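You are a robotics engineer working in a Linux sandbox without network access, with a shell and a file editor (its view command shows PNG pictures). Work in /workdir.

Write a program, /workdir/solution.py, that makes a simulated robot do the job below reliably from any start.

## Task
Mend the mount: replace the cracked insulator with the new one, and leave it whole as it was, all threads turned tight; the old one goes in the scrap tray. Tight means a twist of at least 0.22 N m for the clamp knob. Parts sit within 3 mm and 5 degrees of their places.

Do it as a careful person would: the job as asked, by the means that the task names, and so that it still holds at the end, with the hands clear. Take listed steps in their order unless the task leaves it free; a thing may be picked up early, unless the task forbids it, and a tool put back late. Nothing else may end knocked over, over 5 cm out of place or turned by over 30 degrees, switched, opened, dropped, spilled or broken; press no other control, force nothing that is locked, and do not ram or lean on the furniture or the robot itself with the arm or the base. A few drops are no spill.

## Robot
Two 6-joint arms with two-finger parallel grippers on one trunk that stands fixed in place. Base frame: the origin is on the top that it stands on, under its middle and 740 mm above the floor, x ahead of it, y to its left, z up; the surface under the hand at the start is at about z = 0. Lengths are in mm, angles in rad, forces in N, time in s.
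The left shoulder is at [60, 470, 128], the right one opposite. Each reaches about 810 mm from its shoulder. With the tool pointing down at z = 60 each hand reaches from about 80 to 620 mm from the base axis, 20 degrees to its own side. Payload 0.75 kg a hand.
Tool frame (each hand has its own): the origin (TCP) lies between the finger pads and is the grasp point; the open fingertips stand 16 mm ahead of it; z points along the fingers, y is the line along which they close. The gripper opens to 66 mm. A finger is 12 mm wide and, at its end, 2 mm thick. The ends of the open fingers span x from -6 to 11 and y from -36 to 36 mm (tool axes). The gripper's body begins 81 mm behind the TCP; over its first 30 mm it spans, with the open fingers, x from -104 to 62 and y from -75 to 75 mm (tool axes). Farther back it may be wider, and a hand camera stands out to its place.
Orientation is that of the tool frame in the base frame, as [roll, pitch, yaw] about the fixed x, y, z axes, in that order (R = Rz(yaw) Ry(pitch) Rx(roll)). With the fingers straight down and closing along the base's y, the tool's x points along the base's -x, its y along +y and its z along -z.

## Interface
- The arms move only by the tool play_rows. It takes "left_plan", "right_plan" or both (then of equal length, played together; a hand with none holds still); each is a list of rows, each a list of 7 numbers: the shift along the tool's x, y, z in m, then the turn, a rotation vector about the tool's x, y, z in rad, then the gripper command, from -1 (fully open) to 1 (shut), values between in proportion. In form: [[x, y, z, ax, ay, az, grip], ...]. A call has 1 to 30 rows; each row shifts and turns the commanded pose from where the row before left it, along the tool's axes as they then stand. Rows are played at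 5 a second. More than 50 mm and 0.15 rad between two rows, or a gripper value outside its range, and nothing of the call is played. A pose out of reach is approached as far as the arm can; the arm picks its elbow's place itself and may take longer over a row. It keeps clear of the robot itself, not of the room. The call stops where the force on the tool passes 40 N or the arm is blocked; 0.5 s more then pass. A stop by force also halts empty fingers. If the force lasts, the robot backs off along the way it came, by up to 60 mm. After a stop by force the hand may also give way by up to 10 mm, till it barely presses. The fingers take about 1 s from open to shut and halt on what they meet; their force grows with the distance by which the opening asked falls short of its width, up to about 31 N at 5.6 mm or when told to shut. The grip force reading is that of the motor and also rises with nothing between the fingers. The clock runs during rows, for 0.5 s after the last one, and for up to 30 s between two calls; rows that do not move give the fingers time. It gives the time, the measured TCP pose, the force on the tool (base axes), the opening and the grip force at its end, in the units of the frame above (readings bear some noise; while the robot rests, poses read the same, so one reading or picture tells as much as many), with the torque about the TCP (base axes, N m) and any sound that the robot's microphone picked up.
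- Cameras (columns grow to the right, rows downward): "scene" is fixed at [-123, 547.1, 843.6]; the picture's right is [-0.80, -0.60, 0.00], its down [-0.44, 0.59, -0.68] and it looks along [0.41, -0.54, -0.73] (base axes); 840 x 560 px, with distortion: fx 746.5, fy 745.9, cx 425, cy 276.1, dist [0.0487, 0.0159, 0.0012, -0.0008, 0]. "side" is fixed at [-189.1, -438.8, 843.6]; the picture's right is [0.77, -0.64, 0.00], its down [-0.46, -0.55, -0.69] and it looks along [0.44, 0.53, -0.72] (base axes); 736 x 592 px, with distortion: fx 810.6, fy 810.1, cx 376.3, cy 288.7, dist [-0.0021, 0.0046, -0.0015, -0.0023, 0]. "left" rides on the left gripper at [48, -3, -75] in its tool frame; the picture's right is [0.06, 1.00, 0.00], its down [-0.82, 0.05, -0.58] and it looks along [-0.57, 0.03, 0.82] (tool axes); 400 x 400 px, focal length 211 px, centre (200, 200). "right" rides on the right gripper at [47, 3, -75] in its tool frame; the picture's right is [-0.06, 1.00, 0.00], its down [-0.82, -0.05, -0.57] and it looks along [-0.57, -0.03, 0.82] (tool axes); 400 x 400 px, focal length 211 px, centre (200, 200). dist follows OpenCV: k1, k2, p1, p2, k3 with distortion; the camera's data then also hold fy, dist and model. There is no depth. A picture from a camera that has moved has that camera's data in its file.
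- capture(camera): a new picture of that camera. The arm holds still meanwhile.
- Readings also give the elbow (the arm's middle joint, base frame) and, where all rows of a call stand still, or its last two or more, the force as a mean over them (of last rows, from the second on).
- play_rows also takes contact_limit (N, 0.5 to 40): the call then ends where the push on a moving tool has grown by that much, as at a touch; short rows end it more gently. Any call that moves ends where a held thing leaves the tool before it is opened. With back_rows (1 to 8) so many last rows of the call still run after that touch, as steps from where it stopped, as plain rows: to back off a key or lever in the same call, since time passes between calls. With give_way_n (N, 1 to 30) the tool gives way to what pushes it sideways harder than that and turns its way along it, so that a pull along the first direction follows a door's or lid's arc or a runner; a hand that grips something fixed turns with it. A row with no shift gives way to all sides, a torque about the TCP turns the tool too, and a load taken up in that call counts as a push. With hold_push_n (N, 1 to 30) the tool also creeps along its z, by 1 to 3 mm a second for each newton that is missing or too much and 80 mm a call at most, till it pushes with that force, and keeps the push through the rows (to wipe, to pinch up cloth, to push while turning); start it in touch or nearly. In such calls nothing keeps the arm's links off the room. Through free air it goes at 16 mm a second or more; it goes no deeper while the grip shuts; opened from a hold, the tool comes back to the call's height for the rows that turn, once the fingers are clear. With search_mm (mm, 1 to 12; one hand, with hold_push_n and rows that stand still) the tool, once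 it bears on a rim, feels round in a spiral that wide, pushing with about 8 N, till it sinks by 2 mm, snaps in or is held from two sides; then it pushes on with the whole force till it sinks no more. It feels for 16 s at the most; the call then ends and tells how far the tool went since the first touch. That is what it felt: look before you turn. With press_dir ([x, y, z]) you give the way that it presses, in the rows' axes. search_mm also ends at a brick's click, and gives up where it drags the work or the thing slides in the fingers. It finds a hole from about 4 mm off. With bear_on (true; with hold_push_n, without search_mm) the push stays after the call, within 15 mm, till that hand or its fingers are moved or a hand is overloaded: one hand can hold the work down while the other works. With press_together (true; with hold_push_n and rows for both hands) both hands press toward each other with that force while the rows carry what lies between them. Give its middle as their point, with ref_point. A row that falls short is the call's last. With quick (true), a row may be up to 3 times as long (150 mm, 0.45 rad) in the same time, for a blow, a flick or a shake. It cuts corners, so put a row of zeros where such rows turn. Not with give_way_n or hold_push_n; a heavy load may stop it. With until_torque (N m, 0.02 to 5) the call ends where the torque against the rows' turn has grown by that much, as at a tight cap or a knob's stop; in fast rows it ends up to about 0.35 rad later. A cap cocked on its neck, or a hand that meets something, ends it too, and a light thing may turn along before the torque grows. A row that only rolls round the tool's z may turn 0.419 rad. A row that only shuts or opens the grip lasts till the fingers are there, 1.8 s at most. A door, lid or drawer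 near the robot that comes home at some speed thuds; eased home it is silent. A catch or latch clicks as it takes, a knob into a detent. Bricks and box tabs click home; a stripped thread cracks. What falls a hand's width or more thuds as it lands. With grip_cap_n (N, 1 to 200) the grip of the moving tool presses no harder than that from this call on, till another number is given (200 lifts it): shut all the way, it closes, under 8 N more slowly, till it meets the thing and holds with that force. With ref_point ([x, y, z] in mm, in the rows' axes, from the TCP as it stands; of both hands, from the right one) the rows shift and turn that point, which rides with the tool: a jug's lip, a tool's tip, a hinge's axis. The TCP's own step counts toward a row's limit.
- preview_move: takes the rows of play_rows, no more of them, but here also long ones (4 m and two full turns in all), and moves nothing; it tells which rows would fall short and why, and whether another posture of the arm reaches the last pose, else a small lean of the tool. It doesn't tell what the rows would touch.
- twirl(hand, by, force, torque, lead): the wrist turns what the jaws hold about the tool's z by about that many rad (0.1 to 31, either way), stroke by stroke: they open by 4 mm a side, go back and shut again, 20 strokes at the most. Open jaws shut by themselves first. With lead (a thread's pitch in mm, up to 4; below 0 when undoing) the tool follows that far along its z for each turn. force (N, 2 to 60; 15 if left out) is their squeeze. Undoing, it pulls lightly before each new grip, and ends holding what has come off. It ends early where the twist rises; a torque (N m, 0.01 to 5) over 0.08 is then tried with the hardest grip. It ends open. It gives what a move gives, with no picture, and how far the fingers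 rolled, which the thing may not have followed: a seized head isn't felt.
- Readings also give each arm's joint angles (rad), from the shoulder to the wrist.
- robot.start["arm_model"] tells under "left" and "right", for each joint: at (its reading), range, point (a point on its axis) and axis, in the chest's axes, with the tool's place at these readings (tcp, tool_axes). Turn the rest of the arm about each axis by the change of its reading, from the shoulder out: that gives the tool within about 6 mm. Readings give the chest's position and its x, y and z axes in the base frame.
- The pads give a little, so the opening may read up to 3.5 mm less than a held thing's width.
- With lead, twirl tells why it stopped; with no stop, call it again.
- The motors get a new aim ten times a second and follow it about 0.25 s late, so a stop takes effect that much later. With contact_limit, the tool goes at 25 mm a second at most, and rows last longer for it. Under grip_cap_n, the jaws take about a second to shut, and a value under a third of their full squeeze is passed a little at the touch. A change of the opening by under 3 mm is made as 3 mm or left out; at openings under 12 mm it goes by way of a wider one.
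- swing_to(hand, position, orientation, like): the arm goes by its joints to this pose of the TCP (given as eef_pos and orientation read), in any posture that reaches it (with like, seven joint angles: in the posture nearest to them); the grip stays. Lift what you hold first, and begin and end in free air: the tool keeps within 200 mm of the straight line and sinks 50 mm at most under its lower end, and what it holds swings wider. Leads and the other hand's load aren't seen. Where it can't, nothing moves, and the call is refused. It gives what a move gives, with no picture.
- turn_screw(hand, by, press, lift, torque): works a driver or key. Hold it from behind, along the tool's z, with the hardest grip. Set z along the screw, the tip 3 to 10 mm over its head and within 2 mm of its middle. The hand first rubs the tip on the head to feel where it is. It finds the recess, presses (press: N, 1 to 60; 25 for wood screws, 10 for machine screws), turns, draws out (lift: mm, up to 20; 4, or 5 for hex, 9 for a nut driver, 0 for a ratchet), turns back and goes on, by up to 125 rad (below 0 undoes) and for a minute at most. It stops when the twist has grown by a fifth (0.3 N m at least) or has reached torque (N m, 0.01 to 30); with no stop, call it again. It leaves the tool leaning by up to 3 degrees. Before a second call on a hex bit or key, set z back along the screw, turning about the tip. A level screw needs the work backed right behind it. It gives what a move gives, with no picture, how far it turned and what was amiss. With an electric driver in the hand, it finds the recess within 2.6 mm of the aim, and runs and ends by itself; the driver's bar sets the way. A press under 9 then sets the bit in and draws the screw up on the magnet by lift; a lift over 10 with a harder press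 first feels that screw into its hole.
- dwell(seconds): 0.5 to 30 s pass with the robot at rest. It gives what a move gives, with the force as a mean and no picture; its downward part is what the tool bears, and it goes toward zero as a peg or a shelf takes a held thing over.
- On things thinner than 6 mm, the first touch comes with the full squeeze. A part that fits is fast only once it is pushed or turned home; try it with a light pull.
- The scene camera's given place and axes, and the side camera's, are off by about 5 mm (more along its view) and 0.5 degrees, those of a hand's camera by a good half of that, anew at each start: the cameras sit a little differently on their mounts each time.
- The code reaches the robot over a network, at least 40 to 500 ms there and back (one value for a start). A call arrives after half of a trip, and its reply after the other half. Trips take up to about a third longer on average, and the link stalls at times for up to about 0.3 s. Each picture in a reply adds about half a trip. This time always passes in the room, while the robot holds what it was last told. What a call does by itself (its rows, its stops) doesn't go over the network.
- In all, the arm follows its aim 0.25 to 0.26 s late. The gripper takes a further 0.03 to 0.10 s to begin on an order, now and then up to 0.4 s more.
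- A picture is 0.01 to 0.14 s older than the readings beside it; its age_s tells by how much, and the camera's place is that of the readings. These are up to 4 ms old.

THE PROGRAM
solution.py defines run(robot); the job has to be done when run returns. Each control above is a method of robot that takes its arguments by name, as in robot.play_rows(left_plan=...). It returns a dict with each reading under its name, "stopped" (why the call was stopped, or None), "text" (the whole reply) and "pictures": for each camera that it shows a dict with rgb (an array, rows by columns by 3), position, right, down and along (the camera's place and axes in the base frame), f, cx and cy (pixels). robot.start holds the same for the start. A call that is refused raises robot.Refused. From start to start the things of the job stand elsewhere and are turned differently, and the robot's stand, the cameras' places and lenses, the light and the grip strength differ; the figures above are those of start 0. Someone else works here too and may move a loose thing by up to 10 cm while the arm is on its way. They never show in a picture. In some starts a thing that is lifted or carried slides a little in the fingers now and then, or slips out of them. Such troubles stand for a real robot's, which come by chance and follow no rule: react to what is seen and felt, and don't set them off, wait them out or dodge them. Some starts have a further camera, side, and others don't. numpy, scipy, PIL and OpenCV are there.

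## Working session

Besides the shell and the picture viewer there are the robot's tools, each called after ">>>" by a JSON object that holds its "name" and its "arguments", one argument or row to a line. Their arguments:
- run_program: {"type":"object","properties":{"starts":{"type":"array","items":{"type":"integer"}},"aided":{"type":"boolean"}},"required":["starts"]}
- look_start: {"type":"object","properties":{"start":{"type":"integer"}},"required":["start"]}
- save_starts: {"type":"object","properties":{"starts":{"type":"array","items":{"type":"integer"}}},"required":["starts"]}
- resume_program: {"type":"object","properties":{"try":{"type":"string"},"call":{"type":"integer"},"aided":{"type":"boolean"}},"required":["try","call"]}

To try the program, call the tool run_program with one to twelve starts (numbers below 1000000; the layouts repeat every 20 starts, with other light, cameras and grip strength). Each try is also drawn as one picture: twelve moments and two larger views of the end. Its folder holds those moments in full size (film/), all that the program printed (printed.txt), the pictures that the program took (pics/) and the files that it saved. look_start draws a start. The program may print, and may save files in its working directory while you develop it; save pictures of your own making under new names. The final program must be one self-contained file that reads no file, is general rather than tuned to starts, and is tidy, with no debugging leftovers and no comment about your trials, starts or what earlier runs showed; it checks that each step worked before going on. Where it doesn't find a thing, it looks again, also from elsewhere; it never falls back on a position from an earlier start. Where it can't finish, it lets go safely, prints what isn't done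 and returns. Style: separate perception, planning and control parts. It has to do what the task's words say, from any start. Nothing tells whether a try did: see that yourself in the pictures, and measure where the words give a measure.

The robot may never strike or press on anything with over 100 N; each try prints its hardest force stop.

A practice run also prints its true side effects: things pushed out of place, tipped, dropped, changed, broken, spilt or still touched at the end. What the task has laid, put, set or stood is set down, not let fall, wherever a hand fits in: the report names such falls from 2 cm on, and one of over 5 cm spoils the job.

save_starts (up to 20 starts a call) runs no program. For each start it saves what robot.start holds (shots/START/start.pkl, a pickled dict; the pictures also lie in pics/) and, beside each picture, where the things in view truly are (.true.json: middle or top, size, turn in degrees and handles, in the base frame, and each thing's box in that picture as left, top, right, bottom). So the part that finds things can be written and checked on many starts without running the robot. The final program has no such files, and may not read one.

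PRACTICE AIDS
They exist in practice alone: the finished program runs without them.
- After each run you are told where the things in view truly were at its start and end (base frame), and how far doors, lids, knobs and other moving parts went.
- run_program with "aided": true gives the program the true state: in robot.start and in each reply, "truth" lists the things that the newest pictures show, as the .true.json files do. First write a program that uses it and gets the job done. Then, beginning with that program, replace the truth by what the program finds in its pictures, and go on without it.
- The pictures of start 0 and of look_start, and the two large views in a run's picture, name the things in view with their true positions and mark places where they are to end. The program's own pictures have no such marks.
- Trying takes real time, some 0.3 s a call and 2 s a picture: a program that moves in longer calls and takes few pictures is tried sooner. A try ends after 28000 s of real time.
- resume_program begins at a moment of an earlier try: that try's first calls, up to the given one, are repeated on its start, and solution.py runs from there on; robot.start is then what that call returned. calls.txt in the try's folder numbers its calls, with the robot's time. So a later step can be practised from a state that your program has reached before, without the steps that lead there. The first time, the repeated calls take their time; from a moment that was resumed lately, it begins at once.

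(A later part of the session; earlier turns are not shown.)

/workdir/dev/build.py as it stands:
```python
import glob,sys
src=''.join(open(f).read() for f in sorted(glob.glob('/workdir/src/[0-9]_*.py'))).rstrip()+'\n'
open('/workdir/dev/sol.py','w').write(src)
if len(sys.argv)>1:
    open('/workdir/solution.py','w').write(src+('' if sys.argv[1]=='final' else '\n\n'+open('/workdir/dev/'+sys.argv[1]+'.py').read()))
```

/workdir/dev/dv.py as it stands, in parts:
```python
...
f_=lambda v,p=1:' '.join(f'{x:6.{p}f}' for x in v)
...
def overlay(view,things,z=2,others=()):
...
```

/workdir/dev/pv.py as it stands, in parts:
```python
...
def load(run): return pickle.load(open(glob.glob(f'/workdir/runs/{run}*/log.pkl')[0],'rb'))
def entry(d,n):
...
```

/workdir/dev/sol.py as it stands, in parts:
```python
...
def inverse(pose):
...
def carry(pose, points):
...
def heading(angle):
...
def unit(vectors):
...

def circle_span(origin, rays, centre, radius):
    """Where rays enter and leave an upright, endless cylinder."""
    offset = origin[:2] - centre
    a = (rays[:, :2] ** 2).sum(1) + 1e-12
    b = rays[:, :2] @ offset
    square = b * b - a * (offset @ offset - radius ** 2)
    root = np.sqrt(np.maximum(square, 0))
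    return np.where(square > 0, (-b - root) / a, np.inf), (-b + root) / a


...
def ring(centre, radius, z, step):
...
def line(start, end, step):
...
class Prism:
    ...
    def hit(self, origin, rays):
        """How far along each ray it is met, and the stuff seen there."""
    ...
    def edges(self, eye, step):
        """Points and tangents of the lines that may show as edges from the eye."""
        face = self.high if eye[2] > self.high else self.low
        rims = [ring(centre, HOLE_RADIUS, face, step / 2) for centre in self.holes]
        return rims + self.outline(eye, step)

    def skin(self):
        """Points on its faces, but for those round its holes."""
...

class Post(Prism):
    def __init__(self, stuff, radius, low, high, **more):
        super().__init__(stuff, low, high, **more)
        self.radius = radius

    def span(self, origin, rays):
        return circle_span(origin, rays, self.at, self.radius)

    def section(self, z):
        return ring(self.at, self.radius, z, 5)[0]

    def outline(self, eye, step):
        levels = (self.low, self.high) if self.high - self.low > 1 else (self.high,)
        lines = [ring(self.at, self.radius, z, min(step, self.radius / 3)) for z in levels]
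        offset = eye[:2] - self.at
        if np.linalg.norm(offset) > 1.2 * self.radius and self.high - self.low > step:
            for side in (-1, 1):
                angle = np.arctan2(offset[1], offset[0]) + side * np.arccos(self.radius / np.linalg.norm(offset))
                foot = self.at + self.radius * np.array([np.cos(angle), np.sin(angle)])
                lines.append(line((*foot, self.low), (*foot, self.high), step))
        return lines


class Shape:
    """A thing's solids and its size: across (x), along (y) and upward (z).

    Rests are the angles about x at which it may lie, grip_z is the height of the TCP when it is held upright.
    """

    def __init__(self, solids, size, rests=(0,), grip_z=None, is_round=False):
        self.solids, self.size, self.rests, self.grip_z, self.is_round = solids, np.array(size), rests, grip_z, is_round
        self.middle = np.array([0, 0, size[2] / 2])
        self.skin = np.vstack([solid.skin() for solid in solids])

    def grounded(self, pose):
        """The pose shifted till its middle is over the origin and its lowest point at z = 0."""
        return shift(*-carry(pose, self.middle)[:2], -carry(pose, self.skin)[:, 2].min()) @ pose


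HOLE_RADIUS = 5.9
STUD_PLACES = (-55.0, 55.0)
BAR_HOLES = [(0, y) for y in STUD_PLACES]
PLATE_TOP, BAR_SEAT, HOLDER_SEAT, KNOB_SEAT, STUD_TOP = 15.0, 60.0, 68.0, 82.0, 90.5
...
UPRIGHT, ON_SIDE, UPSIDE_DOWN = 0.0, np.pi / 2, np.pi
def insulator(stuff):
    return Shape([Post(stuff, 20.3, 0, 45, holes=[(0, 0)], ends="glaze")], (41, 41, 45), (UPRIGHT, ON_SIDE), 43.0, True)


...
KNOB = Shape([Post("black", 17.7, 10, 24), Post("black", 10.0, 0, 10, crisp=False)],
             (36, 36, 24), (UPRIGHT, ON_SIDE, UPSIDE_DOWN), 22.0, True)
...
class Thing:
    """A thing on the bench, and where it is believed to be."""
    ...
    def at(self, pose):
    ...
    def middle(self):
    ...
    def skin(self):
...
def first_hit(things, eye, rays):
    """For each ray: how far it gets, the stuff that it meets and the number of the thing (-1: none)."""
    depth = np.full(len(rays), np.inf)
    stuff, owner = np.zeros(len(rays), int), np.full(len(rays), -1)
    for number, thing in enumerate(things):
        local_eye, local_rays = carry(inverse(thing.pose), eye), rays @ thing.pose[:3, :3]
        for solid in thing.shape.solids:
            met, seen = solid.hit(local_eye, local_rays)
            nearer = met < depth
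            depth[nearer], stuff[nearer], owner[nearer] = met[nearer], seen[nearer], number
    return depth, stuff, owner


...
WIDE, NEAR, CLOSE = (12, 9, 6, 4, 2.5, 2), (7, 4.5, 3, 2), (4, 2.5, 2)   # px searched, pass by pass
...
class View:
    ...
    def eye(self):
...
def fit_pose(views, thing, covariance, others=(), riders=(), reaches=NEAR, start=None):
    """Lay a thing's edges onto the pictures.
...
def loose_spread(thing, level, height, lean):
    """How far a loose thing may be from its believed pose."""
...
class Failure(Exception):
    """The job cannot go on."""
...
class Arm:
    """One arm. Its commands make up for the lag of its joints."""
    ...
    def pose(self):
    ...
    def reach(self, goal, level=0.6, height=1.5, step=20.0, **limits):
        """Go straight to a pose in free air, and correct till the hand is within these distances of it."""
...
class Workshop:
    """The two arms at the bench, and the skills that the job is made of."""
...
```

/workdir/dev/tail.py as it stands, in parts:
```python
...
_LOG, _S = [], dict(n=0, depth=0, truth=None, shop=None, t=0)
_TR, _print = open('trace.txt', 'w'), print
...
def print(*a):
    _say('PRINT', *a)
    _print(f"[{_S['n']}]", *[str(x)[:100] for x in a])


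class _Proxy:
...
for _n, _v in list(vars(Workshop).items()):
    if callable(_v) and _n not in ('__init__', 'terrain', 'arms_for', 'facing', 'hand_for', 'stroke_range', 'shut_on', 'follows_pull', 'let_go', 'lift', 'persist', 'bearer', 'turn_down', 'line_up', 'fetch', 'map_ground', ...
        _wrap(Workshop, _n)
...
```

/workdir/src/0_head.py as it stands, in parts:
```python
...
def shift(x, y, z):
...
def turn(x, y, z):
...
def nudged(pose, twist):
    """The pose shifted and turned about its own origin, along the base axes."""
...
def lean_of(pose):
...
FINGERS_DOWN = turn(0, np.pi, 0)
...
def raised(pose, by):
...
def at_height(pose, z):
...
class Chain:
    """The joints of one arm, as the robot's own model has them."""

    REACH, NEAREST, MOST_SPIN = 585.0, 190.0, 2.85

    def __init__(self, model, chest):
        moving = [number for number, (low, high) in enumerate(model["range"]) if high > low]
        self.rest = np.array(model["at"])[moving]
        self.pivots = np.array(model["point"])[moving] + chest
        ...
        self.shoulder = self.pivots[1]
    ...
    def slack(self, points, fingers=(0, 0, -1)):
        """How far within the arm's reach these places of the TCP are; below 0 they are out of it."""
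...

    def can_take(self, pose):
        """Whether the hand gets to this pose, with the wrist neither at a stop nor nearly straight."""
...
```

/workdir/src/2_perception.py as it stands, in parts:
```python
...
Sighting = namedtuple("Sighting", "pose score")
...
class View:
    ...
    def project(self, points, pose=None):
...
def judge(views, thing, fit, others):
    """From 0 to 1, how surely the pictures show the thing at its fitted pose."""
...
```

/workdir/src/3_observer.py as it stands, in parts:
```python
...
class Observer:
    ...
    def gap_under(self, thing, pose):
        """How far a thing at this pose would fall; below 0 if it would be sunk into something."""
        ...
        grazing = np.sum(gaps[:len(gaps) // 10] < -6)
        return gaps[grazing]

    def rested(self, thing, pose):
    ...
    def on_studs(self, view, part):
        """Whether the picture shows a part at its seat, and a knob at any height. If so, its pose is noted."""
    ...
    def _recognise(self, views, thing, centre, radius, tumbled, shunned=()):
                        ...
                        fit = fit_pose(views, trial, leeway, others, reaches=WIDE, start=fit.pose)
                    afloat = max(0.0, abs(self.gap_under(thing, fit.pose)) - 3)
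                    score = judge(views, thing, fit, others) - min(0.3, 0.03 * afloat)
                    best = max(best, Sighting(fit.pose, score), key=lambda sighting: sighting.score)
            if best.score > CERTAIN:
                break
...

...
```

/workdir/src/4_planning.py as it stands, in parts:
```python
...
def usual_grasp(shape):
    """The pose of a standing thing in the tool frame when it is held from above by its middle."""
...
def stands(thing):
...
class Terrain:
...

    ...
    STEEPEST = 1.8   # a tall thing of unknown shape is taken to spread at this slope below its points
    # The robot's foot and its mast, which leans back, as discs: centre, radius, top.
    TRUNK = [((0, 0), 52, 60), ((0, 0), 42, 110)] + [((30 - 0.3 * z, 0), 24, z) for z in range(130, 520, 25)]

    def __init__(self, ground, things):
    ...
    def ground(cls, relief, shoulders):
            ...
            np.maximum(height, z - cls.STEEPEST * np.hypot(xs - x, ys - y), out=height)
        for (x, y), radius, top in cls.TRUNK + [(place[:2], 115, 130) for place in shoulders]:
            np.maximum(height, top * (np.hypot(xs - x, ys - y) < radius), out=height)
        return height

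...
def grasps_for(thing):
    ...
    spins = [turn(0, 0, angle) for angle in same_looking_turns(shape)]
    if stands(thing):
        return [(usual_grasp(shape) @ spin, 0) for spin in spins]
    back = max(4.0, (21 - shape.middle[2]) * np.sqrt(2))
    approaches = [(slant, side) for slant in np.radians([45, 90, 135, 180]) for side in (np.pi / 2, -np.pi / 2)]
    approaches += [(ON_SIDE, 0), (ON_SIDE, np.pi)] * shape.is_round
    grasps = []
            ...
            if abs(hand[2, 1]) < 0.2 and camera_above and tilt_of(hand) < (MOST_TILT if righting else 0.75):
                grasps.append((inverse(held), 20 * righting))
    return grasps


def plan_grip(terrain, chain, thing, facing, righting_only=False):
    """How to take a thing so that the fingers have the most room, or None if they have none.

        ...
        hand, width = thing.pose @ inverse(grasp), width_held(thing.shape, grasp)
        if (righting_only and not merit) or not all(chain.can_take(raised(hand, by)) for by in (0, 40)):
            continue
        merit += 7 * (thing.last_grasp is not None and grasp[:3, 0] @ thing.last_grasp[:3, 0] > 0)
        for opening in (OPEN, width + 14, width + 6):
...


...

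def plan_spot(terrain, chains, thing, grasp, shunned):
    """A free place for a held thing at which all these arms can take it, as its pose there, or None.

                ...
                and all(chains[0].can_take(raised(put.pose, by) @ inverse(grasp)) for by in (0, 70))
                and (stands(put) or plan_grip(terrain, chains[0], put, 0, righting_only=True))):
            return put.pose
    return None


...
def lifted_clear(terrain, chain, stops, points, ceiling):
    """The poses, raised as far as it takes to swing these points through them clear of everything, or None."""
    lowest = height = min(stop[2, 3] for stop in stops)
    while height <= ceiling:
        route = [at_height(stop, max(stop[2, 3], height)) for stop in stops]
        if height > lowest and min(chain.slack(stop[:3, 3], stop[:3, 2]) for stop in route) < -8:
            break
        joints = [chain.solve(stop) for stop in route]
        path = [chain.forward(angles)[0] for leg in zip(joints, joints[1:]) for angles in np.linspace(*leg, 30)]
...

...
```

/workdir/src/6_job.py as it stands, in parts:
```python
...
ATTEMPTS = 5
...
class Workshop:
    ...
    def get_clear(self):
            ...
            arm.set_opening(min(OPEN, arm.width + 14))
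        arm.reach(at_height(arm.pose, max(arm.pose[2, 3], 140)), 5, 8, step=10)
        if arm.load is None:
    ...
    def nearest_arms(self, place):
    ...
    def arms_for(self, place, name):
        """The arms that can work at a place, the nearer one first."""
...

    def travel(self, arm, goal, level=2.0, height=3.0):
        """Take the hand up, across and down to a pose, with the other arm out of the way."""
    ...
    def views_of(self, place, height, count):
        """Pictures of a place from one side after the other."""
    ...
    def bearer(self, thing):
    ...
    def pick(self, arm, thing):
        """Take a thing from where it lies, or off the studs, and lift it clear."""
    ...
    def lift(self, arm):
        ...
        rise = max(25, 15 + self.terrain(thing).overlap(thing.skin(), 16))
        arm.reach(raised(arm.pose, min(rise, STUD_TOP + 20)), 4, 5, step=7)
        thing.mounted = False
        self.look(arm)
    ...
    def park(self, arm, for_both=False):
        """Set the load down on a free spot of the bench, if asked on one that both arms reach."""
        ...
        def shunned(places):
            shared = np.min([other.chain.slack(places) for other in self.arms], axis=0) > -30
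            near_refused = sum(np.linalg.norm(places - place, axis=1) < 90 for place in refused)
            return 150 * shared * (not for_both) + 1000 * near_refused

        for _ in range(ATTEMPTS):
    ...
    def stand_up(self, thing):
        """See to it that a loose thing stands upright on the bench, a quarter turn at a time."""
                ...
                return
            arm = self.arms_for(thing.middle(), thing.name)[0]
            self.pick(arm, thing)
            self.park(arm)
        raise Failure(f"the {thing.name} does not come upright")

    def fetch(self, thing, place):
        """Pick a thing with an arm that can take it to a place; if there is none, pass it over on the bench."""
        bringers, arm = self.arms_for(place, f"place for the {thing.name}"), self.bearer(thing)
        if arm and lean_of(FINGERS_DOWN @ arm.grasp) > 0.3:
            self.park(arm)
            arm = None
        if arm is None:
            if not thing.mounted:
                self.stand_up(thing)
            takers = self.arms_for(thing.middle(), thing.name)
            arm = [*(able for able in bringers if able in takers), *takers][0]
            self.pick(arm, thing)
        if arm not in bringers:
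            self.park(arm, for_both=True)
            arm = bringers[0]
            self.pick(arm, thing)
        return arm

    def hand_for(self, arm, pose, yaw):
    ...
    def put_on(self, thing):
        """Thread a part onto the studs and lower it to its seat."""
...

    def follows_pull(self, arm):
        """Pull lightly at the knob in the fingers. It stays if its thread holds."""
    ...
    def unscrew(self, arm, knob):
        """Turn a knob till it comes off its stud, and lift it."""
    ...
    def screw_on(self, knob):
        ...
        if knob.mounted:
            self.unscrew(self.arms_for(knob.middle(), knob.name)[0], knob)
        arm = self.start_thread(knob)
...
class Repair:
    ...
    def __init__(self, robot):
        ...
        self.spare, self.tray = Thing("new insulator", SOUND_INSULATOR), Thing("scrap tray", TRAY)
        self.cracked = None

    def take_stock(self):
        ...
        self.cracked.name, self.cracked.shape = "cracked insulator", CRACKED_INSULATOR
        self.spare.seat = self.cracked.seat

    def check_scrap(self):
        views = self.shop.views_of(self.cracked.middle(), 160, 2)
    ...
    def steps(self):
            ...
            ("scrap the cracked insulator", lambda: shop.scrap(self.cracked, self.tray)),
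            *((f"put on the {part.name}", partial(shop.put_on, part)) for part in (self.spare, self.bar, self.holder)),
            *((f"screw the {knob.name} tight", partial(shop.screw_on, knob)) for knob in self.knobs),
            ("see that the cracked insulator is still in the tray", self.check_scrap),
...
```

View /workdir/v/m.png

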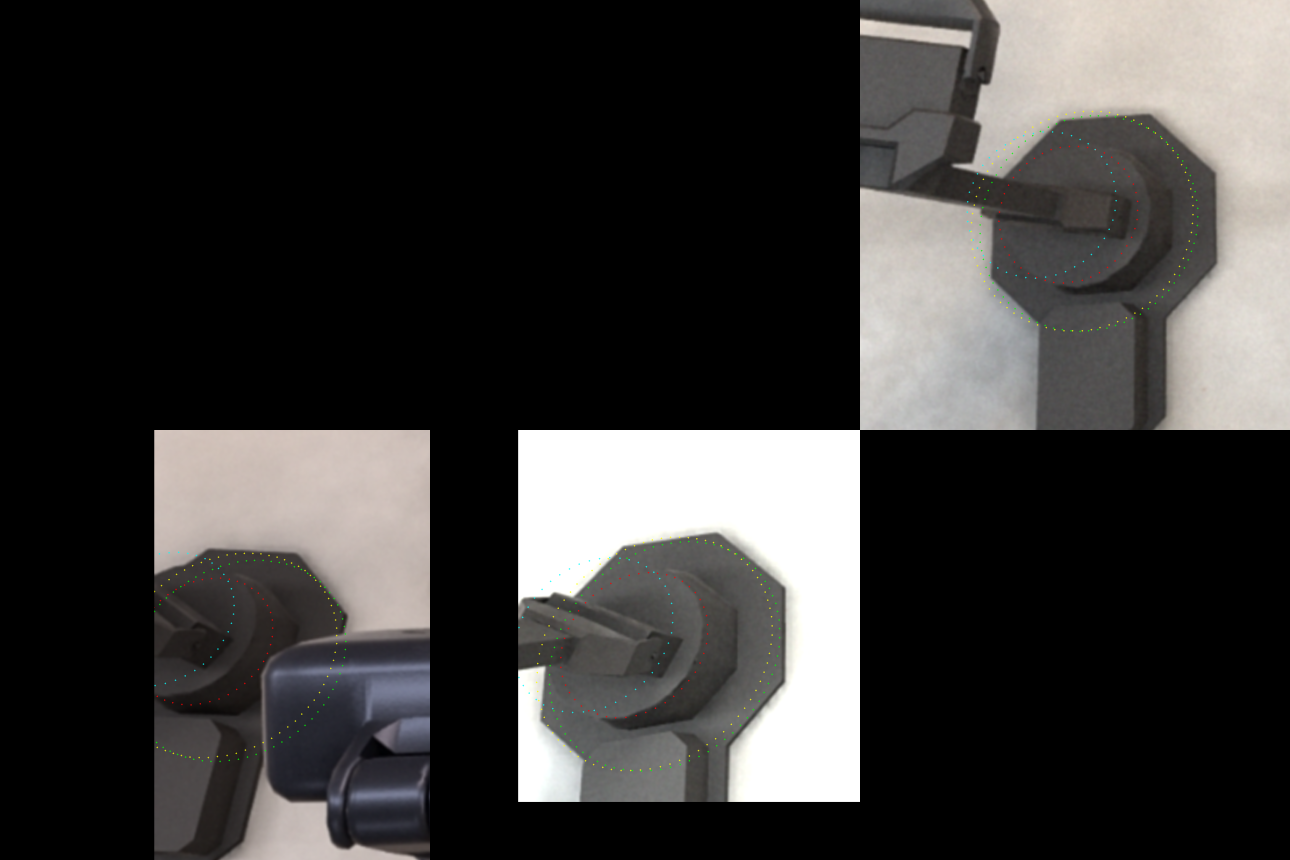

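```bash
cd /workdir && cp -r src dev/src_019 && python - <<'E'
import re
p='src/1_shapes.py'; s=open(p).read()
s=s.replace('''def circle_span(origin, rays, centre, radius):
    """Where rays enter and leave an upright, endless cylinder."""
    offset = origin[:2] - centre
    a = (rays[:, :2] ** 2).sum(1) + 1e-12
    b = rays[:, :2] @ offset
    square = b * b - a * (offset @ offset - radius ** 2)
    root = np.sqrt(np.maximum(square, 0))
    return np.where(square > 0, (-b - root) / a, np.inf), (-b + root) / a
''','''def circle_span(origin, rays, centre, radius, taper=0.0):
    """Where rays enter and leave an upright, endless cylinder or cone with this radius at their origin's height."""
    offset, growth = origin[:2] - centre, taper * rays[:, 2]
    a = (rays[:, :2] ** 2).sum(1) - growth ** 2 + 1e-12
    b = rays[:, :2] @ offset - radius * growth
    square = b * b - a * (offset @ offset - radius ** 2)
    root = np.sqrt(np.maximum(square, 0))
    enter, leave = np.where(square > 0, (-b - root) / a, np.inf), (-b + root) / a
    return np.where((a < 0) & (growth < 0), -np.inf, enter), np.where((a < 0) & (growth > 0), np.inf, leave)
''')
a=s.index('class Post(Prism):'); b=s.index('class Shape:')
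s=s[:a]+'''class Post(Prism):
    """A cylinder, or a cone whose radius grows by taper with the height."""

    def __init__(self, stuff, radius, low, high, taper=0.0, **more):
        super().__init__(stuff, low, high, **more)
        self.radius, self.taper = radius, taper

    def radius_at(self, z):
        return self.radius + self.taper * (z - self.low)

    def span(self, origin, rays):
        return circle_span(origin, rays, self.at, self.radius_at(origin[2]), self.taper)

    def section(self, z):
        return ring(self.at, self.radius_at(z), z, 5)[0]

    def outline(self, eye, step):
        levels = (self.low, self.high) if self.high - self.low > 1 else (self.high,)
        lines = [ring(self.at, self.radius_at(z), z, min(step, self.radius / 3)) for z in levels]
        offset = eye[:2] - self.at
        if np.linalg.norm(offset) > abs(self.radius_at(eye[2])) and len(levels) > 1:
            for side in (-1, 1):
                way = heading(np.arctan2(offset[1], offset[0])
                              + side * np.arccos(self.radius_at(eye[2]) / np.linalg.norm(offset)))
                lines.append(line(*(np.r_[self.at, z] + self.radius_at(z) * way for z in levels), step))
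        return lines


'''+s[b:]
s=s.replace('''        return rims + self.outline(eye, step)
''','''        return rims + self.outline(eye, step)
''')
s=s.replace('''        self.skin = np.vstack([solid.skin() for solid in solids])
''','''        self.skin = np.unique(np.vstack([solid.skin() for solid in solids]).round(2), axis=0)
        self.radius = np.linalg.norm(self.skin - self.middle, axis=1).max() + 1
''')
s=s.replace('''    return Shape([Post(stuff, 20.3, 0, 45, holes=[(0, 0)], ends="glaze")], (41, 41, 45), (UPRIGHT, ON_SIDE), 43.0, True)
''','''    levels, radii = np.linspace(0, 45, 9), np.resize((RIB, GROOVE), 9)
    tapers = np.diff(radii) / np.diff(levels)
    cones = [Post(stuff, *sizes, holes=[(0, 0)], ends="glaze") for sizes in zip(radii, levels, levels[1:], tapers)]
    return Shape(cones, (41, 41, 45), (UPRIGHT, ON_SIDE), 43.0, True)
''')
s=s.replace('''HOLE_RADIUS = 5.9
''','''HOLE_RADIUS = 5.9
RIB, GROOVE = 20.5, 14.6   # radii of an insulator
''')
s=s.replace('''        local_eye, local_rays = carry(inverse(thing.pose), eye), rays @ thing.pose[:3, :3]
        for solid in thing.shape.solids:
            met, seen = solid.hit(local_eye, local_rays)
            nearer = met < depth
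            depth[nearer], stuff[nearer], owner[nearer] = met[nearer], seen[nearer], number
''','''        near = np.flatnonzero(np.linalg.norm(np.cross(ways, thing.middle() - eye), axis=1) < thing.shape.radius)
        local_eye, local_rays = carry(inverse(thing.pose), eye), rays[near] @ thing.pose[:3, :3]
        for solid in thing.shape.solids if len(near) else []:
            met, seen = solid.hit(local_eye, local_rays)
            nearer = met < depth[near]
            depth[near[nearer]], stuff[near[nearer]], owner[near[nearer]] = met[nearer], seen[nearer], number
''')
s=s.replace('''    depth = np.full(len(rays), np.inf)
    stuff, owner''','''    depth, ways = np.full(len(rays), np.inf), unit(rays)
    stuff, owner''')
open(p,'w').write(s)
E
python dev/build.py && cd dev && cat > t9.py <<'E'
from pv import *
import sol
def cyl(stuff): return Shape([Post(stuff, 20.3, 0, 45, holes=[(0, 0)], ends="glaze")], (41, 41, 45), (UPRIGHT, ON_SIDE), 43.0, True)
def ribbed(R,G):
    sol.RIB,sol.GROOVE=R,G; return insulator('red')
models={'cyl':cyl('red'),'20.5/14.6':ribbed(20.5,14.6),'21/14':ribbed(21,14),'20.5/14':ribbed(20.5,14),'20/14':ribbed(20,14),'20.5/15.2':ribbed(20.5,15.2)}
cases={'side':[('019_start19',n) for n in (247,249,251,254,259,265,268,283,288,344,347,358,361,392,396)],'up':[('019_start8',n) for n in (217,221,227,251,254,262,264,267,274)]}
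D={}
for kind,c in cases.items():
    R={k:[] for k in models}
    for run,n in c:
        if run not in D: D[run]=load(run)
        e,v,T=entry(D[run],n)
        t=[t for t in T if t.name=='new insulator'][0]; others=[o for o in T if o is not t]
        for k,m in models.items():
            th=Thing('x',m,t.pose)
            f=fit_pose([v],th,loose_spread(th,6,1.5,0.02),others,reaches=WIDE)
            f=fit_pose([v],th,loose_spread(th,6,1.5,0.02),others,reaches=NEAR,start=f.pose)
            R[k].append((f.support,f.count,th.at(f.pose).middle()[2]-t.middle()[2]))
    for k,r in R.items(): r=np.array(r); print(kind,k,'sup',f_(r[:,0],2),'n',r[:,1].mean().round())
E
python t9.py
```

```text
side cyl sup   0.73   0.97   0.63   0.82   0.64   0.66   0.75   0.63   0.72   0.66   0.56   0.66   0.76   0.66   0.74 n 93.0
side 20.5/14.6 sup   0.95   0.96   0.92   0.79   0.92   0.92   0.76   0.93   0.80   1.00   0.91   0.84   0.86   0.86   0.84 n 187.0
side 21/14 sup   0.91   0.97   0.89   0.80   0.92   0.89   0.82   0.89   0.80   0.98   0.86   0.88   0.83   0.86   0.82 n 188.0
side 20.5/14 sup   0.94   0.96   0.95   0.77   0.93   0.94   0.77   0.94   0.79   0.99   0.86   0.84   0.86   0.86   0.83 n 188.0
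side 20/14 sup   0.95   0.98   0.95   0.69   0.96   0.96   0.73   0.94   0.77   0.99   0.83   0.88   0.84   0.90   0.80 n 181.0
side 20.5/15.2 sup   0.90   0.96   0.92   0.78   0.92   0.93   0.77   0.90   0.81   1.00   0.93   0.83   0.86   0.85   0.85 n 182.0
up cyl sup   0.99   0.86   0.92   0.93   0.90   0.96   0.98   0.91   0.91 n 123.0
up 20.5/14.6 sup   0.99   0.88   0.90   0.96   0.96   0.95   0.98   0.92   0.92 n 119.0
up 21/14 sup   0.98   0.89   0.95   0.96   0.91   0.95   0.92   0.91   0.89 n 117.0
up 20.5/14 sup   0.99   0.88   0.90   0.96   0.96   0.95   0.98   0.92   0.92 n 119.0
up 20/14 sup   0.99   0.83   0.88   0.91   0.81   0.95   1.00   0.86   0.84 n 114.0
up 20.5/15.2 sup   0.99   0.88   0.90   0.96   0.96   0.95   0.98   0.92   0.92 n 119.0
```

```bash
cd /workdir/dev && cat > t9b.py <<'E'
from pv import *
ims=[];D={}
for run,n in [('019_start19',254),('019_start19',268),('019_start19',347),('019_start19',274),('019_start8',221),('019_start8',227)]:
    if run not in D: D[run]=load(run)
    e,v,T=entry(D[run],n)
    t=[t for t in T if t.name=='new insulator'][0]; others=[o for o in T if o is not t]
    f=fit_pose([v],t,loose_spread(t,6,1.5,0.02),others,reaches=WIDE)
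    f=fit_pose([v],t,loose_spread(t,6,1.5,0.02),others,reaches=NEAR,start=f.pose)
    z=2.5; im=overlay(v,[t.at(f.pose)],z,others); c=(v.project(t.at(f.pose).middle())*z).astype(int)
    ims.append(np.pad(im,((300,300),(300,300),(0,0)))[c[1]+300-215:c[1]+300+215,c[0]+300-215:c[0]+300+215])
cv2.imwrite('/workdir/v/m.png',np.vstack([np.hstack(ims[:3]),np.hstack(ims[3:])])[...,::-1])
E
python t9b.py
```

```text
(no output)
```

View /workdir/v/m.png

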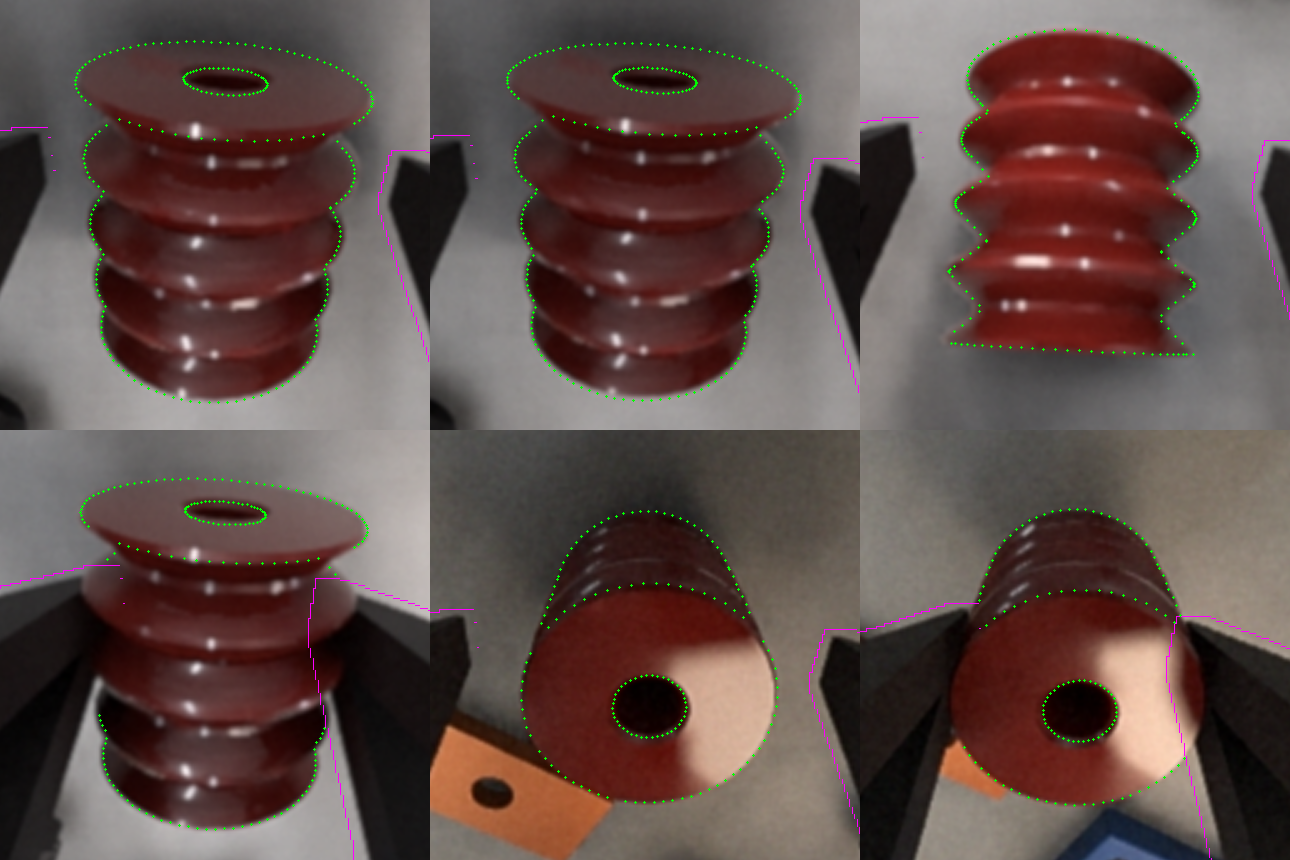

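```bash
cd /workdir && python - <<'E'
def sub(p,*pairs):
    s=open(p).read()
    for a,b in pairs:
        assert s.count(a)==1,(p,a,s.count(a))
        s=s.replace(a,b)
    open(p,'w').write(s)
sub('src/0_head.py',
('585.0, 190.0, 2.85','585.0, 145.0, 2.85'),
('''    def can_take(self, pose):''','''    def lifted(self, pose, z):
        """The pose raised to this height, or as near to it as the arm reaches."""
        wrist = pose[:3, 3] - self.hand_length * pose[:3, 2] - self.shoulder
        headroom = np.sqrt(max(0, self.REACH ** 2 - wrist[:2] @ wrist[:2])) - wrist[2]
        return raised(pose, max(0, min(z - pose[2, 3], headroom)))

    def can_take(self, pose):'''))
sub('src/3_observer.py',
('''        return gaps[grazing]
''','''        return min(gaps[grazing], points[:, 2].min())
'''),
('''                    afloat = max(0.0, abs(self.gap_under(thing, fit.pose)) - 3)
                    score = judge(views, thing, fit, others) - min(0.3, 0.03 * afloat)
                    best = max(best, Sighting(fit.pose, score), key=lambda sighting: sighting.score)
''','''                    gap = self.gap_under(thing, fit.pose)
                    if gap > -12:
                        score = judge(views, thing, fit, others) - np.clip(0.03 * (abs(gap) - 3), 0, 0.3)
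                        best = max(best, Sighting(fit.pose, score), key=lambda sighting: sighting.score)
'''))
sub('src/4_planning.py',
('''    # The robot's foot and its mast, which leans back, as discs: centre, radius, top.
    TRUNK = [((0, 0), 52, 60), ((0, 0), 42, 110)] + [((30 - 0.3 * z, 0), 24, z) for z in range(130, 520, 25)]
''','''    # As discs (x, radius, top): the robot's foot with its mast, which leans back, and the stand of an arm.
    TRUNK = [(0, 52, 60), (0, 42, 110)] + [(30 - 0.3 * z, 24, z) for z in range(130, 520, 25)]
    STAND = [(0, 108, 10), (0, 72, 90), (0, 50, 180), (-90, 62, 85), (-140, 62, 85), (-190, 62, 85)]
'''),
('''        for (x, y), radius, top in cls.TRUNK + [(place[:2], 115, 130) for place in shoulders]:
            np.maximum(height, top * (np.hypot(xs - x, ys - y) < radius), out=height)
''','''        for (x, y, _), discs in [((0, 0, 0), cls.TRUNK)] + [(place, cls.STAND) for place in shoulders]:
            for ahead, radius, top in discs:
                np.maximum(height, top * (np.hypot(xs - x - ahead, ys - y) < radius), out=height)
'''),
('''    if stands(thing):
        return [(usual_grasp(shape) @ spin, 0) for spin in spins]
''','''    if stands(thing):
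        pitches = [0] if thing.mounted else [0, 0.5, -0.5]
        return [(shift(0, 0, 8) @ turn(0, pitch, 0) @ shift(0, 0, -8) @ usual_grasp(shape) @ spin, -120 * abs(pitch))
                for pitch in pitches for spin in spins]
'''),
('20 * righting','100 * righting'),
('''        if (righting_only and not merit) or not all(chain.can_take(raised(hand, by)) for by in (0, 40)):
            continue
''','''        if merit + 60 < best[0] or (righting_only and merit <= 0):
            continue
        if not (chain.can_take(hand) and chain.can_take(at_height(hand, thing.top() + 45))):
            continue
'''),
('''                and (stands(put) or plan_grip(terrain, chains[0], put, 0, righting_only=True))):
''','''                and (stands(put) or can_be_righted(terrain, chains[0], put))):
'''),
('''def plan_spot(''','''def can_be_righted(terrain, chain, thing):
    """Whether a lying thing can be taken so as to put it down more upright, even if it rolls a little."""
    return all(plan_grip(terrain, chain, thing.at(nudged(thing.pose, twist)), 0, righting_only=True)
               for twist in [(18, 0, 0, 0, 0, 0.1), (-18, 0, 0, 0, 0, -0.1), (0, 18, 0, 0, 0, -0.1), (0, -18, 0, 0, 0, 0.1)])


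def plan_spot('''),
('''    lowest = height = min(stop[2, 3] for stop in stops)
    while height <= ceiling:
        route = [at_height(stop, max(stop[2, 3], height)) for stop in stops]
        if height > lowest and min(chain.slack(stop[:3, 3], stop[:3, 2]) for stop in route) < -8:
            break
''','''    height = min(stop[2, 3] for stop in stops)
    while height <= min(ceiling, 40 + max(chain.lifted(stop, ceiling)[2, 3] for stop in stops)):
        route = [chain.lifted(stop, height) for stop in stops]
'''))
sub('src/6_job.py',
('arm.reach(at_height(arm.pose, max(arm.pose[2, 3], 140)), 5, 8, step=10)','arm.reach(arm.chain.lifted(arm.pose, 140), 5, 8, step=10)'),
('''    def travel(self''','''    def takers(self, thing):
        """The arms that can pick a thing; if there is none, the nearest one."""
        if thing.mounted:
            return self.arms_for(thing.middle(), thing.name)
        terrain, arms = self.terrain(thing), self.nearest_arms(thing.middle())
        return [arm for arm in arms if plan_grip(terrain, arm.chain, thing, 0)] or arms[:1]

    def travel(self'''),
('''        arm.reach(raised(arm.pose, min(rise, STUD_TOP + 20)), 4, 5, step=7)
''','''        arm.reach(arm.chain.lifted(arm.pose, arm.pose[2, 3] + min(rise, STUD_TOP + 20)), 4, 5, step=7)
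'''),
('''            shared = np.min([other.chain.slack(places) for other in self.arms], axis=0) > -30
            near_refused = sum(np.linalg.norm(places - place, axis=1) < 90 for place in refused)
            return 150 * shared * (not for_both) + 1000 * near_refused
''','''            slacks = np.array([other.chain.slack(places + (0, 0, 60)) for other in self.arms])
            near_limit, shared = np.maximum(0, 100 - slacks.max(0)), slacks.min(0) > -40
            near_refused = sum(np.linalg.norm(places - place, axis=1) < 90 for place in refused)
            return 4 * near_limit + 150 * shared * (not for_both) + 1000 * near_refused
'''),
('''            arm = self.arms_for(thing.middle(), thing.name)[0]
            self.pick(arm, thing)
            self.park(arm)
''','''            arm = self.takers(thing)[0]
            self.pick(arm, thing)
            self.park(arm)
'''),
('''        bringers, arm = self.arms_for(place, f"place for the {thing.name}"), self.bearer(thing)
        if arm and lean_of(FINGERS_DOWN @ arm.grasp) > 0.3:
            self.park(arm)
            arm = None
        if arm is None:
            if not thing.mounted:
                self.stand_up(thing)
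            takers = self.arms_for(thing.middle(), thing.name)
            arm = [*(able for able in bringers if able in takers), *takers][0]
            self.pick(arm, thing)
        if arm not in bringers:
            self.park(arm, for_both=True)
            arm = bringers[0]
            self.pick(arm, thing)
        return arm
''','''        bringers = self.arms_for(place, f"place for the {thing.name}")
        for _ in range(ATTEMPTS):
            if not self.bearer(thing):
                if not thing.mounted:
                    self.stand_up(thing)
                self.pick(min(self.takers(thing), key=lambda arm: arm not in bringers), thing)
            arm = self.bearer(thing)
            if arm in bringers and lean_of(FINGERS_DOWN @ arm.grasp) < 0.3:
                return arm
            self.park(arm, for_both=arm not in bringers)
        raise Failure(f"the {thing.name} cannot be taken straight from above")
'''),
('''    def follows_pull(''','''    def keep_on(self, part):
        """See to it that a part is still on the studs."""
        if part.mounted and not any(self.observer.on_studs(view, part) for view in self.views_of(part.middle(), 170, 3)):
            part.lost = True
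        self.put_on(part)

    def follows_pull('''),
('''            arm = self.arms_for(thing.middle(), thing.name)[0]
            (self.unscrew if thing.shape is KNOB else self.pick)(arm, thing)
''','''            (self.unscrew if thing.shape is KNOB else self.pick)(self.takers(thing)[0], thing)
'''),
('self.unscrew(self.arms_for(knob.middle(), knob.name)[0], knob)','self.unscrew(self.takers(knob)[0], knob)'),
('''        self.cracked = None
''','''        self.cracked = self.sound = None
'''),
('''        self.spare.seat = self.cracked.seat
''','''        self.spare.seat = self.cracked.seat
        self.sound = next(old for old in self.insulators if old is not self.cracked)
'''),
('''            *((f"put on the {part.name}", partial(shop.put_on, part)) for part in (self.spare, self.bar, self.holder)),
''','''            ("put on the new insulator", partial(shop.put_on, self.spare)),
            ("see that the sound insulator is still in place", lambda: shop.keep_on(self.sound)),
            *((f"put on the {part.name}", partial(shop.put_on, part)) for part in (self.bar, self.holder)),
'''))
E
python dev/build.py && cd dev && cat t5.py t3.py
```

```text
from pv import *
import sol
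# offline checks of the new planning on logged states
for run,n in (('018_start8',None),('018_start19',None),('018_start16',None),('018_start10',158)):
    d=load(run); s=d['start']
    chains={h:Chain(s['arm_model'][h],np.array(s['chest position'])) for h in ('left','right')}
    relief=[e['relief'] for e in d['log'] if 'relief' in e][-1]
    n=n or [e['n'] for e in d['log'] if 'things' in e][-1]
    e,v,T=entry(d,n)
    t0=time.time(); g=Terrain.ground(relief,[c.shoulder for c in chains.values()]); t1=time.time()
    ter=Terrain(g,[t for t in T if t.name!=e['load']]); t2=time.time()
    print(run,n,e['load'],f'ground {t1-t0:.2f} terrain {t2-t1:.2f}')
    plate=T[0]
    for h,c in chains.items():
        for y in (-55,55):
            p=carry(plate.pose,(0,y,109)); print('  ',h,f_(p),can_work_at(c,p),np.round(np.diff(plan_stroke(Terrain(g,[t for t in T if t.name!='clamp knob']),c,p) or [0,0]),2))
    o=Observer(None); o.plate=plate; o.things=T
    for t in T[1:]:
        if t.pose[2,3]<5:
            t0=time.time(); r=o.confirm(v,t); gp=t.shape.grip_z and plan_grip(Terrain(g,o.without(t)),chains['left'],t,0); print('  ',t.name,r,gp and gp.opening,f'{time.time()-t0:.2f}')
    if e['load']:
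        t=[t for t in T if t.name==e['load']][0]; t0=time.time()
        p=plan_spot(ter,[chains[e['side']]],t,usual_grasp(t.shape),lambda p:0); print('   spot',f_(p[:3,3]),f'{time.time()-t0:.2f}')
from dv import *
import sys
for i in eval(sys.argv[1]):
    T=truth(i)+truth((i+20)%40); s=pickle.load(open(f'/workdir/shots/{i}/start.pkl','rb'))
    g=lambda n:[t for t in T if t['name']==n]
    tm=np.array(g('copper feed bar')[0]['centre'][:2]); ts=np.array([t for t in g('insulator') if t['centre'][2]<30][0]['centre'][:2]); tt=np.array(g('scrap tray')[0]['centre'][:2]) if g('scrap tray') else np.zeros(2)
    for cam in ('scene','side'):
        if cam not in s['pictures']: continue
        v=View(s['pictures'][cam]); t0=time.time()
        r=recognise(v,Thing('p',PLATE,np.eye(4)),[],np.array([200.,0]),350,np.arange(0,np.pi,np.pi/24),spread([6,6,.5],[.003,.003,.08])); t1=time.time()
        O=[Thing('p',PLATE,r.pose)]+stack(r.pose)
        q=recognise(v,Thing('p',SOUND_INSULATOR,np.eye(4)),O,np.array([150.,0]),450,[0],spread([6,6,.5],[.003,.003,.001])); t2=time.time()
        w=recognise(v,Thing('p',TRAY,np.eye(4)),O,np.array([150.,0]),450,np.arange(0,np.pi,np.pi/18),spread([6,6,.5],[.003,.003,.08])); t3=time.time()
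        print(i,cam[:4],'M',f_(r.pose[:2,3]-tm,0),'%5.1f'%np.degrees(wrapped(yaw_of(r.pose),np.pi)),'%.2f %.1fs'%(r.score,t1-t0),'| S',f_(q.pose[:2,3]-ts,0),'%.2f %.1fs'%(q.score,t2-t1),'| T',f_(w.pose[:2,3]-tt,0),'%.2f %.1fs'%(w.score,t3-t2),flush=True)
```

```bash
cd /workdir && python - <<'E'
import glob,pickle,numpy as np
for f in sorted(glob.glob('runs/01[4-9]*/log.pkl')):
    d=pickle.load(open(f,'rb')); L=d['log']
    for i,e in enumerate(L):
        if 'left the tool' in (e['r'].get('stopped') or ''):
            h='left' if 'left_plan' in e['kw'] else 'right'
            prev=[x for x in L[:i] if h+'_eef_pos' in x['r']][-1]
            rows=np.array(e['kw'][h+'_plan'])
            ld=[x for x in L[:i] if x.get('load')][-1]['load']
            print(f.split('/')[1],e['n'],ld,'from',np.round(prev['r'][h+'_eef_pos']),'to',np.round(e['r'][h+'_eef_pos']),e['r']['stopped'][:18],'of',len(rows),'step',np.linalg.norm(rows[:,:3],axis=1).mean().round(3))
E
```

```text
016_start2 286 feed bar from [389. 184.  54.] to [318. 115. 115.] stopped in row 6 ( of 8 step 0.021Traceback (most recent call last):
  File "<stdin>", line 9, in <module>
IndexError: list index out of range
```

```bash
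cd /workdir && python - <<'E'
import glob,pickle,numpy as np
for f in sorted(glob.glob('runs/01[4-9]*/log.pkl')):
    d=pickle.load(open(f,'rb')); L=d['log']
    for i,e in enumerate(L):
        if 'left the tool' in (e['r'].get('stopped') or ''):
            h='left' if 'left_plan' in e['kw'] else 'right'
            prev=[x for x in L[:i] if h+'_eef_pos' in x['r']][-1]
            rows=np.array(e['kw'][h+'_plan'])
            ld=([x['load'] for x in L[:i] if x.get('load')] or [None])[-1]
            print(f.split('/')[1],e['n'],ld,'from',np.round(prev['r'][h+'_eef_pos']),'to',np.round(e['r'][h+'_eef_pos']),e['r']['stopped'][:18],'of',len(rows),'step',np.linalg.norm(rows[:,:3],axis=1).mean().round(3))
E
```

```text
016_start2 286 feed bar from [389. 184.  54.] to [318. 115. 115.] stopped in row 6 ( of 8 step 0.021
017_start1 47 None from [283.  57. 123.] to [284.  54. 144.] stopped in row 3 ( of 3 step 0.003
017_start4 41 None from [224.  87. 124.] to [223.  81. 155.] stopped in row 1 ( of 3 step 0.003
017_start5 110 clamp knob from [230. 210. 125.] to [230. 206. 144.] stopped in row 2 ( of 2 step 0.002
017_start7 499 clamp knob from [235. 102. 127.] to [235. 105. 140.] stopped in row 4 ( of 9 step 0.007
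017_start8 51 clamp knob from [223.  -8. 123.] to [224.  -5. 132.] stopped in row 2 ( of 2 step 0.012
017_start9 57 None from [277. -56. 124.] to [279. -53. 145.] stopped in row 3 ( of 3 step 0.003
018_start12 147 feed bar from [230.  58. 127.] to [102. 148. 141.] stopped in row 8 ( of 11 step 0.021
018_start12 222 new insulator from [114. 121.  19.] to [114. 121.  44.] stopped in row 5 ( of 5 step 0.008
018_start8 142 holder from [228.  47. 126.] to [302. 143. 134.] stopped in row 6 ( of 11 step 0.02
019_start19 240 new insulator from [179. 269.  63.] to [168. 181. 109.] stopped in row 5 ( of 10 step 0.02
019_start19 560 new insulator from [182. 253.  66.] to [181. 252. 104.] stopped in row 6 ( of 7 step 0.006
019_start8 229 new insulator from [118. 228.  73.] to [182. 142. 126.] stopped in row 6 ( of 10 step 0.019
```

```bash
cd /workdir && cat > dev/inject.py <<'E'


# ---- practice only: drops on purpose, to test the recovery
_SALT, _MOST, _CHANCE = SALT_, MOST_, CHANCE_
_I = dict(rng=None, done=0, decided=False, open_from=None)
_lift0, _follow0, _swing0, _get0 = Workshop.lift, Arm._follow, Arm.swing, _Proxy.__getattr__


def _lift(self, arm):
    if _I['rng'] is None:
        _I['rng'] = np.random.default_rng(_SALT + int(abs(self.observer.robot.start['left_eef_pos'][0]) * 1000))
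    chance = _CHANCE.get(arm.load.name.split()[-1], 0)
    _I['decided'] = _I['done'] < _MOST and _S['n'] > _I.get('rest', 0) and _I['rng'].random() < chance
    return _lift0(self, arm)


def _swing(self, goal):
    _I['swinging'] = bool(self.load and _I['decided'])
    try:
        return _swing0(self, goal)
    finally:
        _I['swinging'] = False


def _follow(self, path, *a, **k):
    if _I.get('swinging'):
        _I.update(swinging=False, decided=False, done=_I['done'] + 1, rest=_S['n'] + 70)
        cut = int(_I['rng'].integers(0, len(path)))
        path = list(path[:cut + 4])
        _I['open_from'] = cut
        print(f'DROP {self.load.name} row {cut}')
        _follow0(self, path, *a, **k)
        _I['open_from'] = None
        self.width = 0.0
        return None
    return _follow0(self, path, *a, **k)


def _get(s, name):
    call = _get0(s, name)

    def changed(**kw):
        if name == 'play_rows' and _I['open_from'] is not None:
            for key in kw:
                if key.endswith('_plan'):
                    kw[key] = [r[:6] + [-1.0] if i >= _I['open_from'] else r for i, r in enumerate(kw[key])]
        return call(**kw)
    return changed


Workshop.lift, Arm._follow, Arm.swing, _Proxy.__getattr__ = _lift, _follow, _swing, _get
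E
cat > dev/build.py <<'E'
import glob,sys
src=''.join(open(f).read() for f in sorted(glob.glob('/workdir/src/[0-9]_*.py'))).rstrip()+'\n'
open('/workdir/dev/sol.py','w').write(src)
if len(sys.argv)>1:
    out=src
    if sys.argv[1]!='final': out+='\n\n'+open('/workdir/dev/tail.py').read()
    if sys.argv[1]=='inject':
        out+=open('/workdir/dev/inject.py').read().replace('SALT_',sys.argv[2]).replace('MOST_',sys.argv[3]).replace('CHANCE_',sys.argv[4] if len(sys.argv)>4 else "dict(knob=.35,holder=.35,bar=.35,insulator=.35)")
    open('/workdir/solution.py','w').write(out)
E
sed -i "s/'bearer', 'turn_down'/'bearer', 'takers', 'turn_down'/" dev/tail.py
python - <<'E'
p='/workdir/dev/tail.py'; s=open(p).read()
s=s.replace("""    _print(f"[{_S['n']}]", *[str(x)[:100] for x in a])""","""    _print(f"[{_S['n']}]", *[str(x).replace('Setback: the ', '').replace(' the ', ' ')[:60] for x in a])""")
open(p,'w').write(s)
E
python dev/build.py inject 1 3 && python -c "import solution" && rm -f trace.txt
```

```text
(no output)
```

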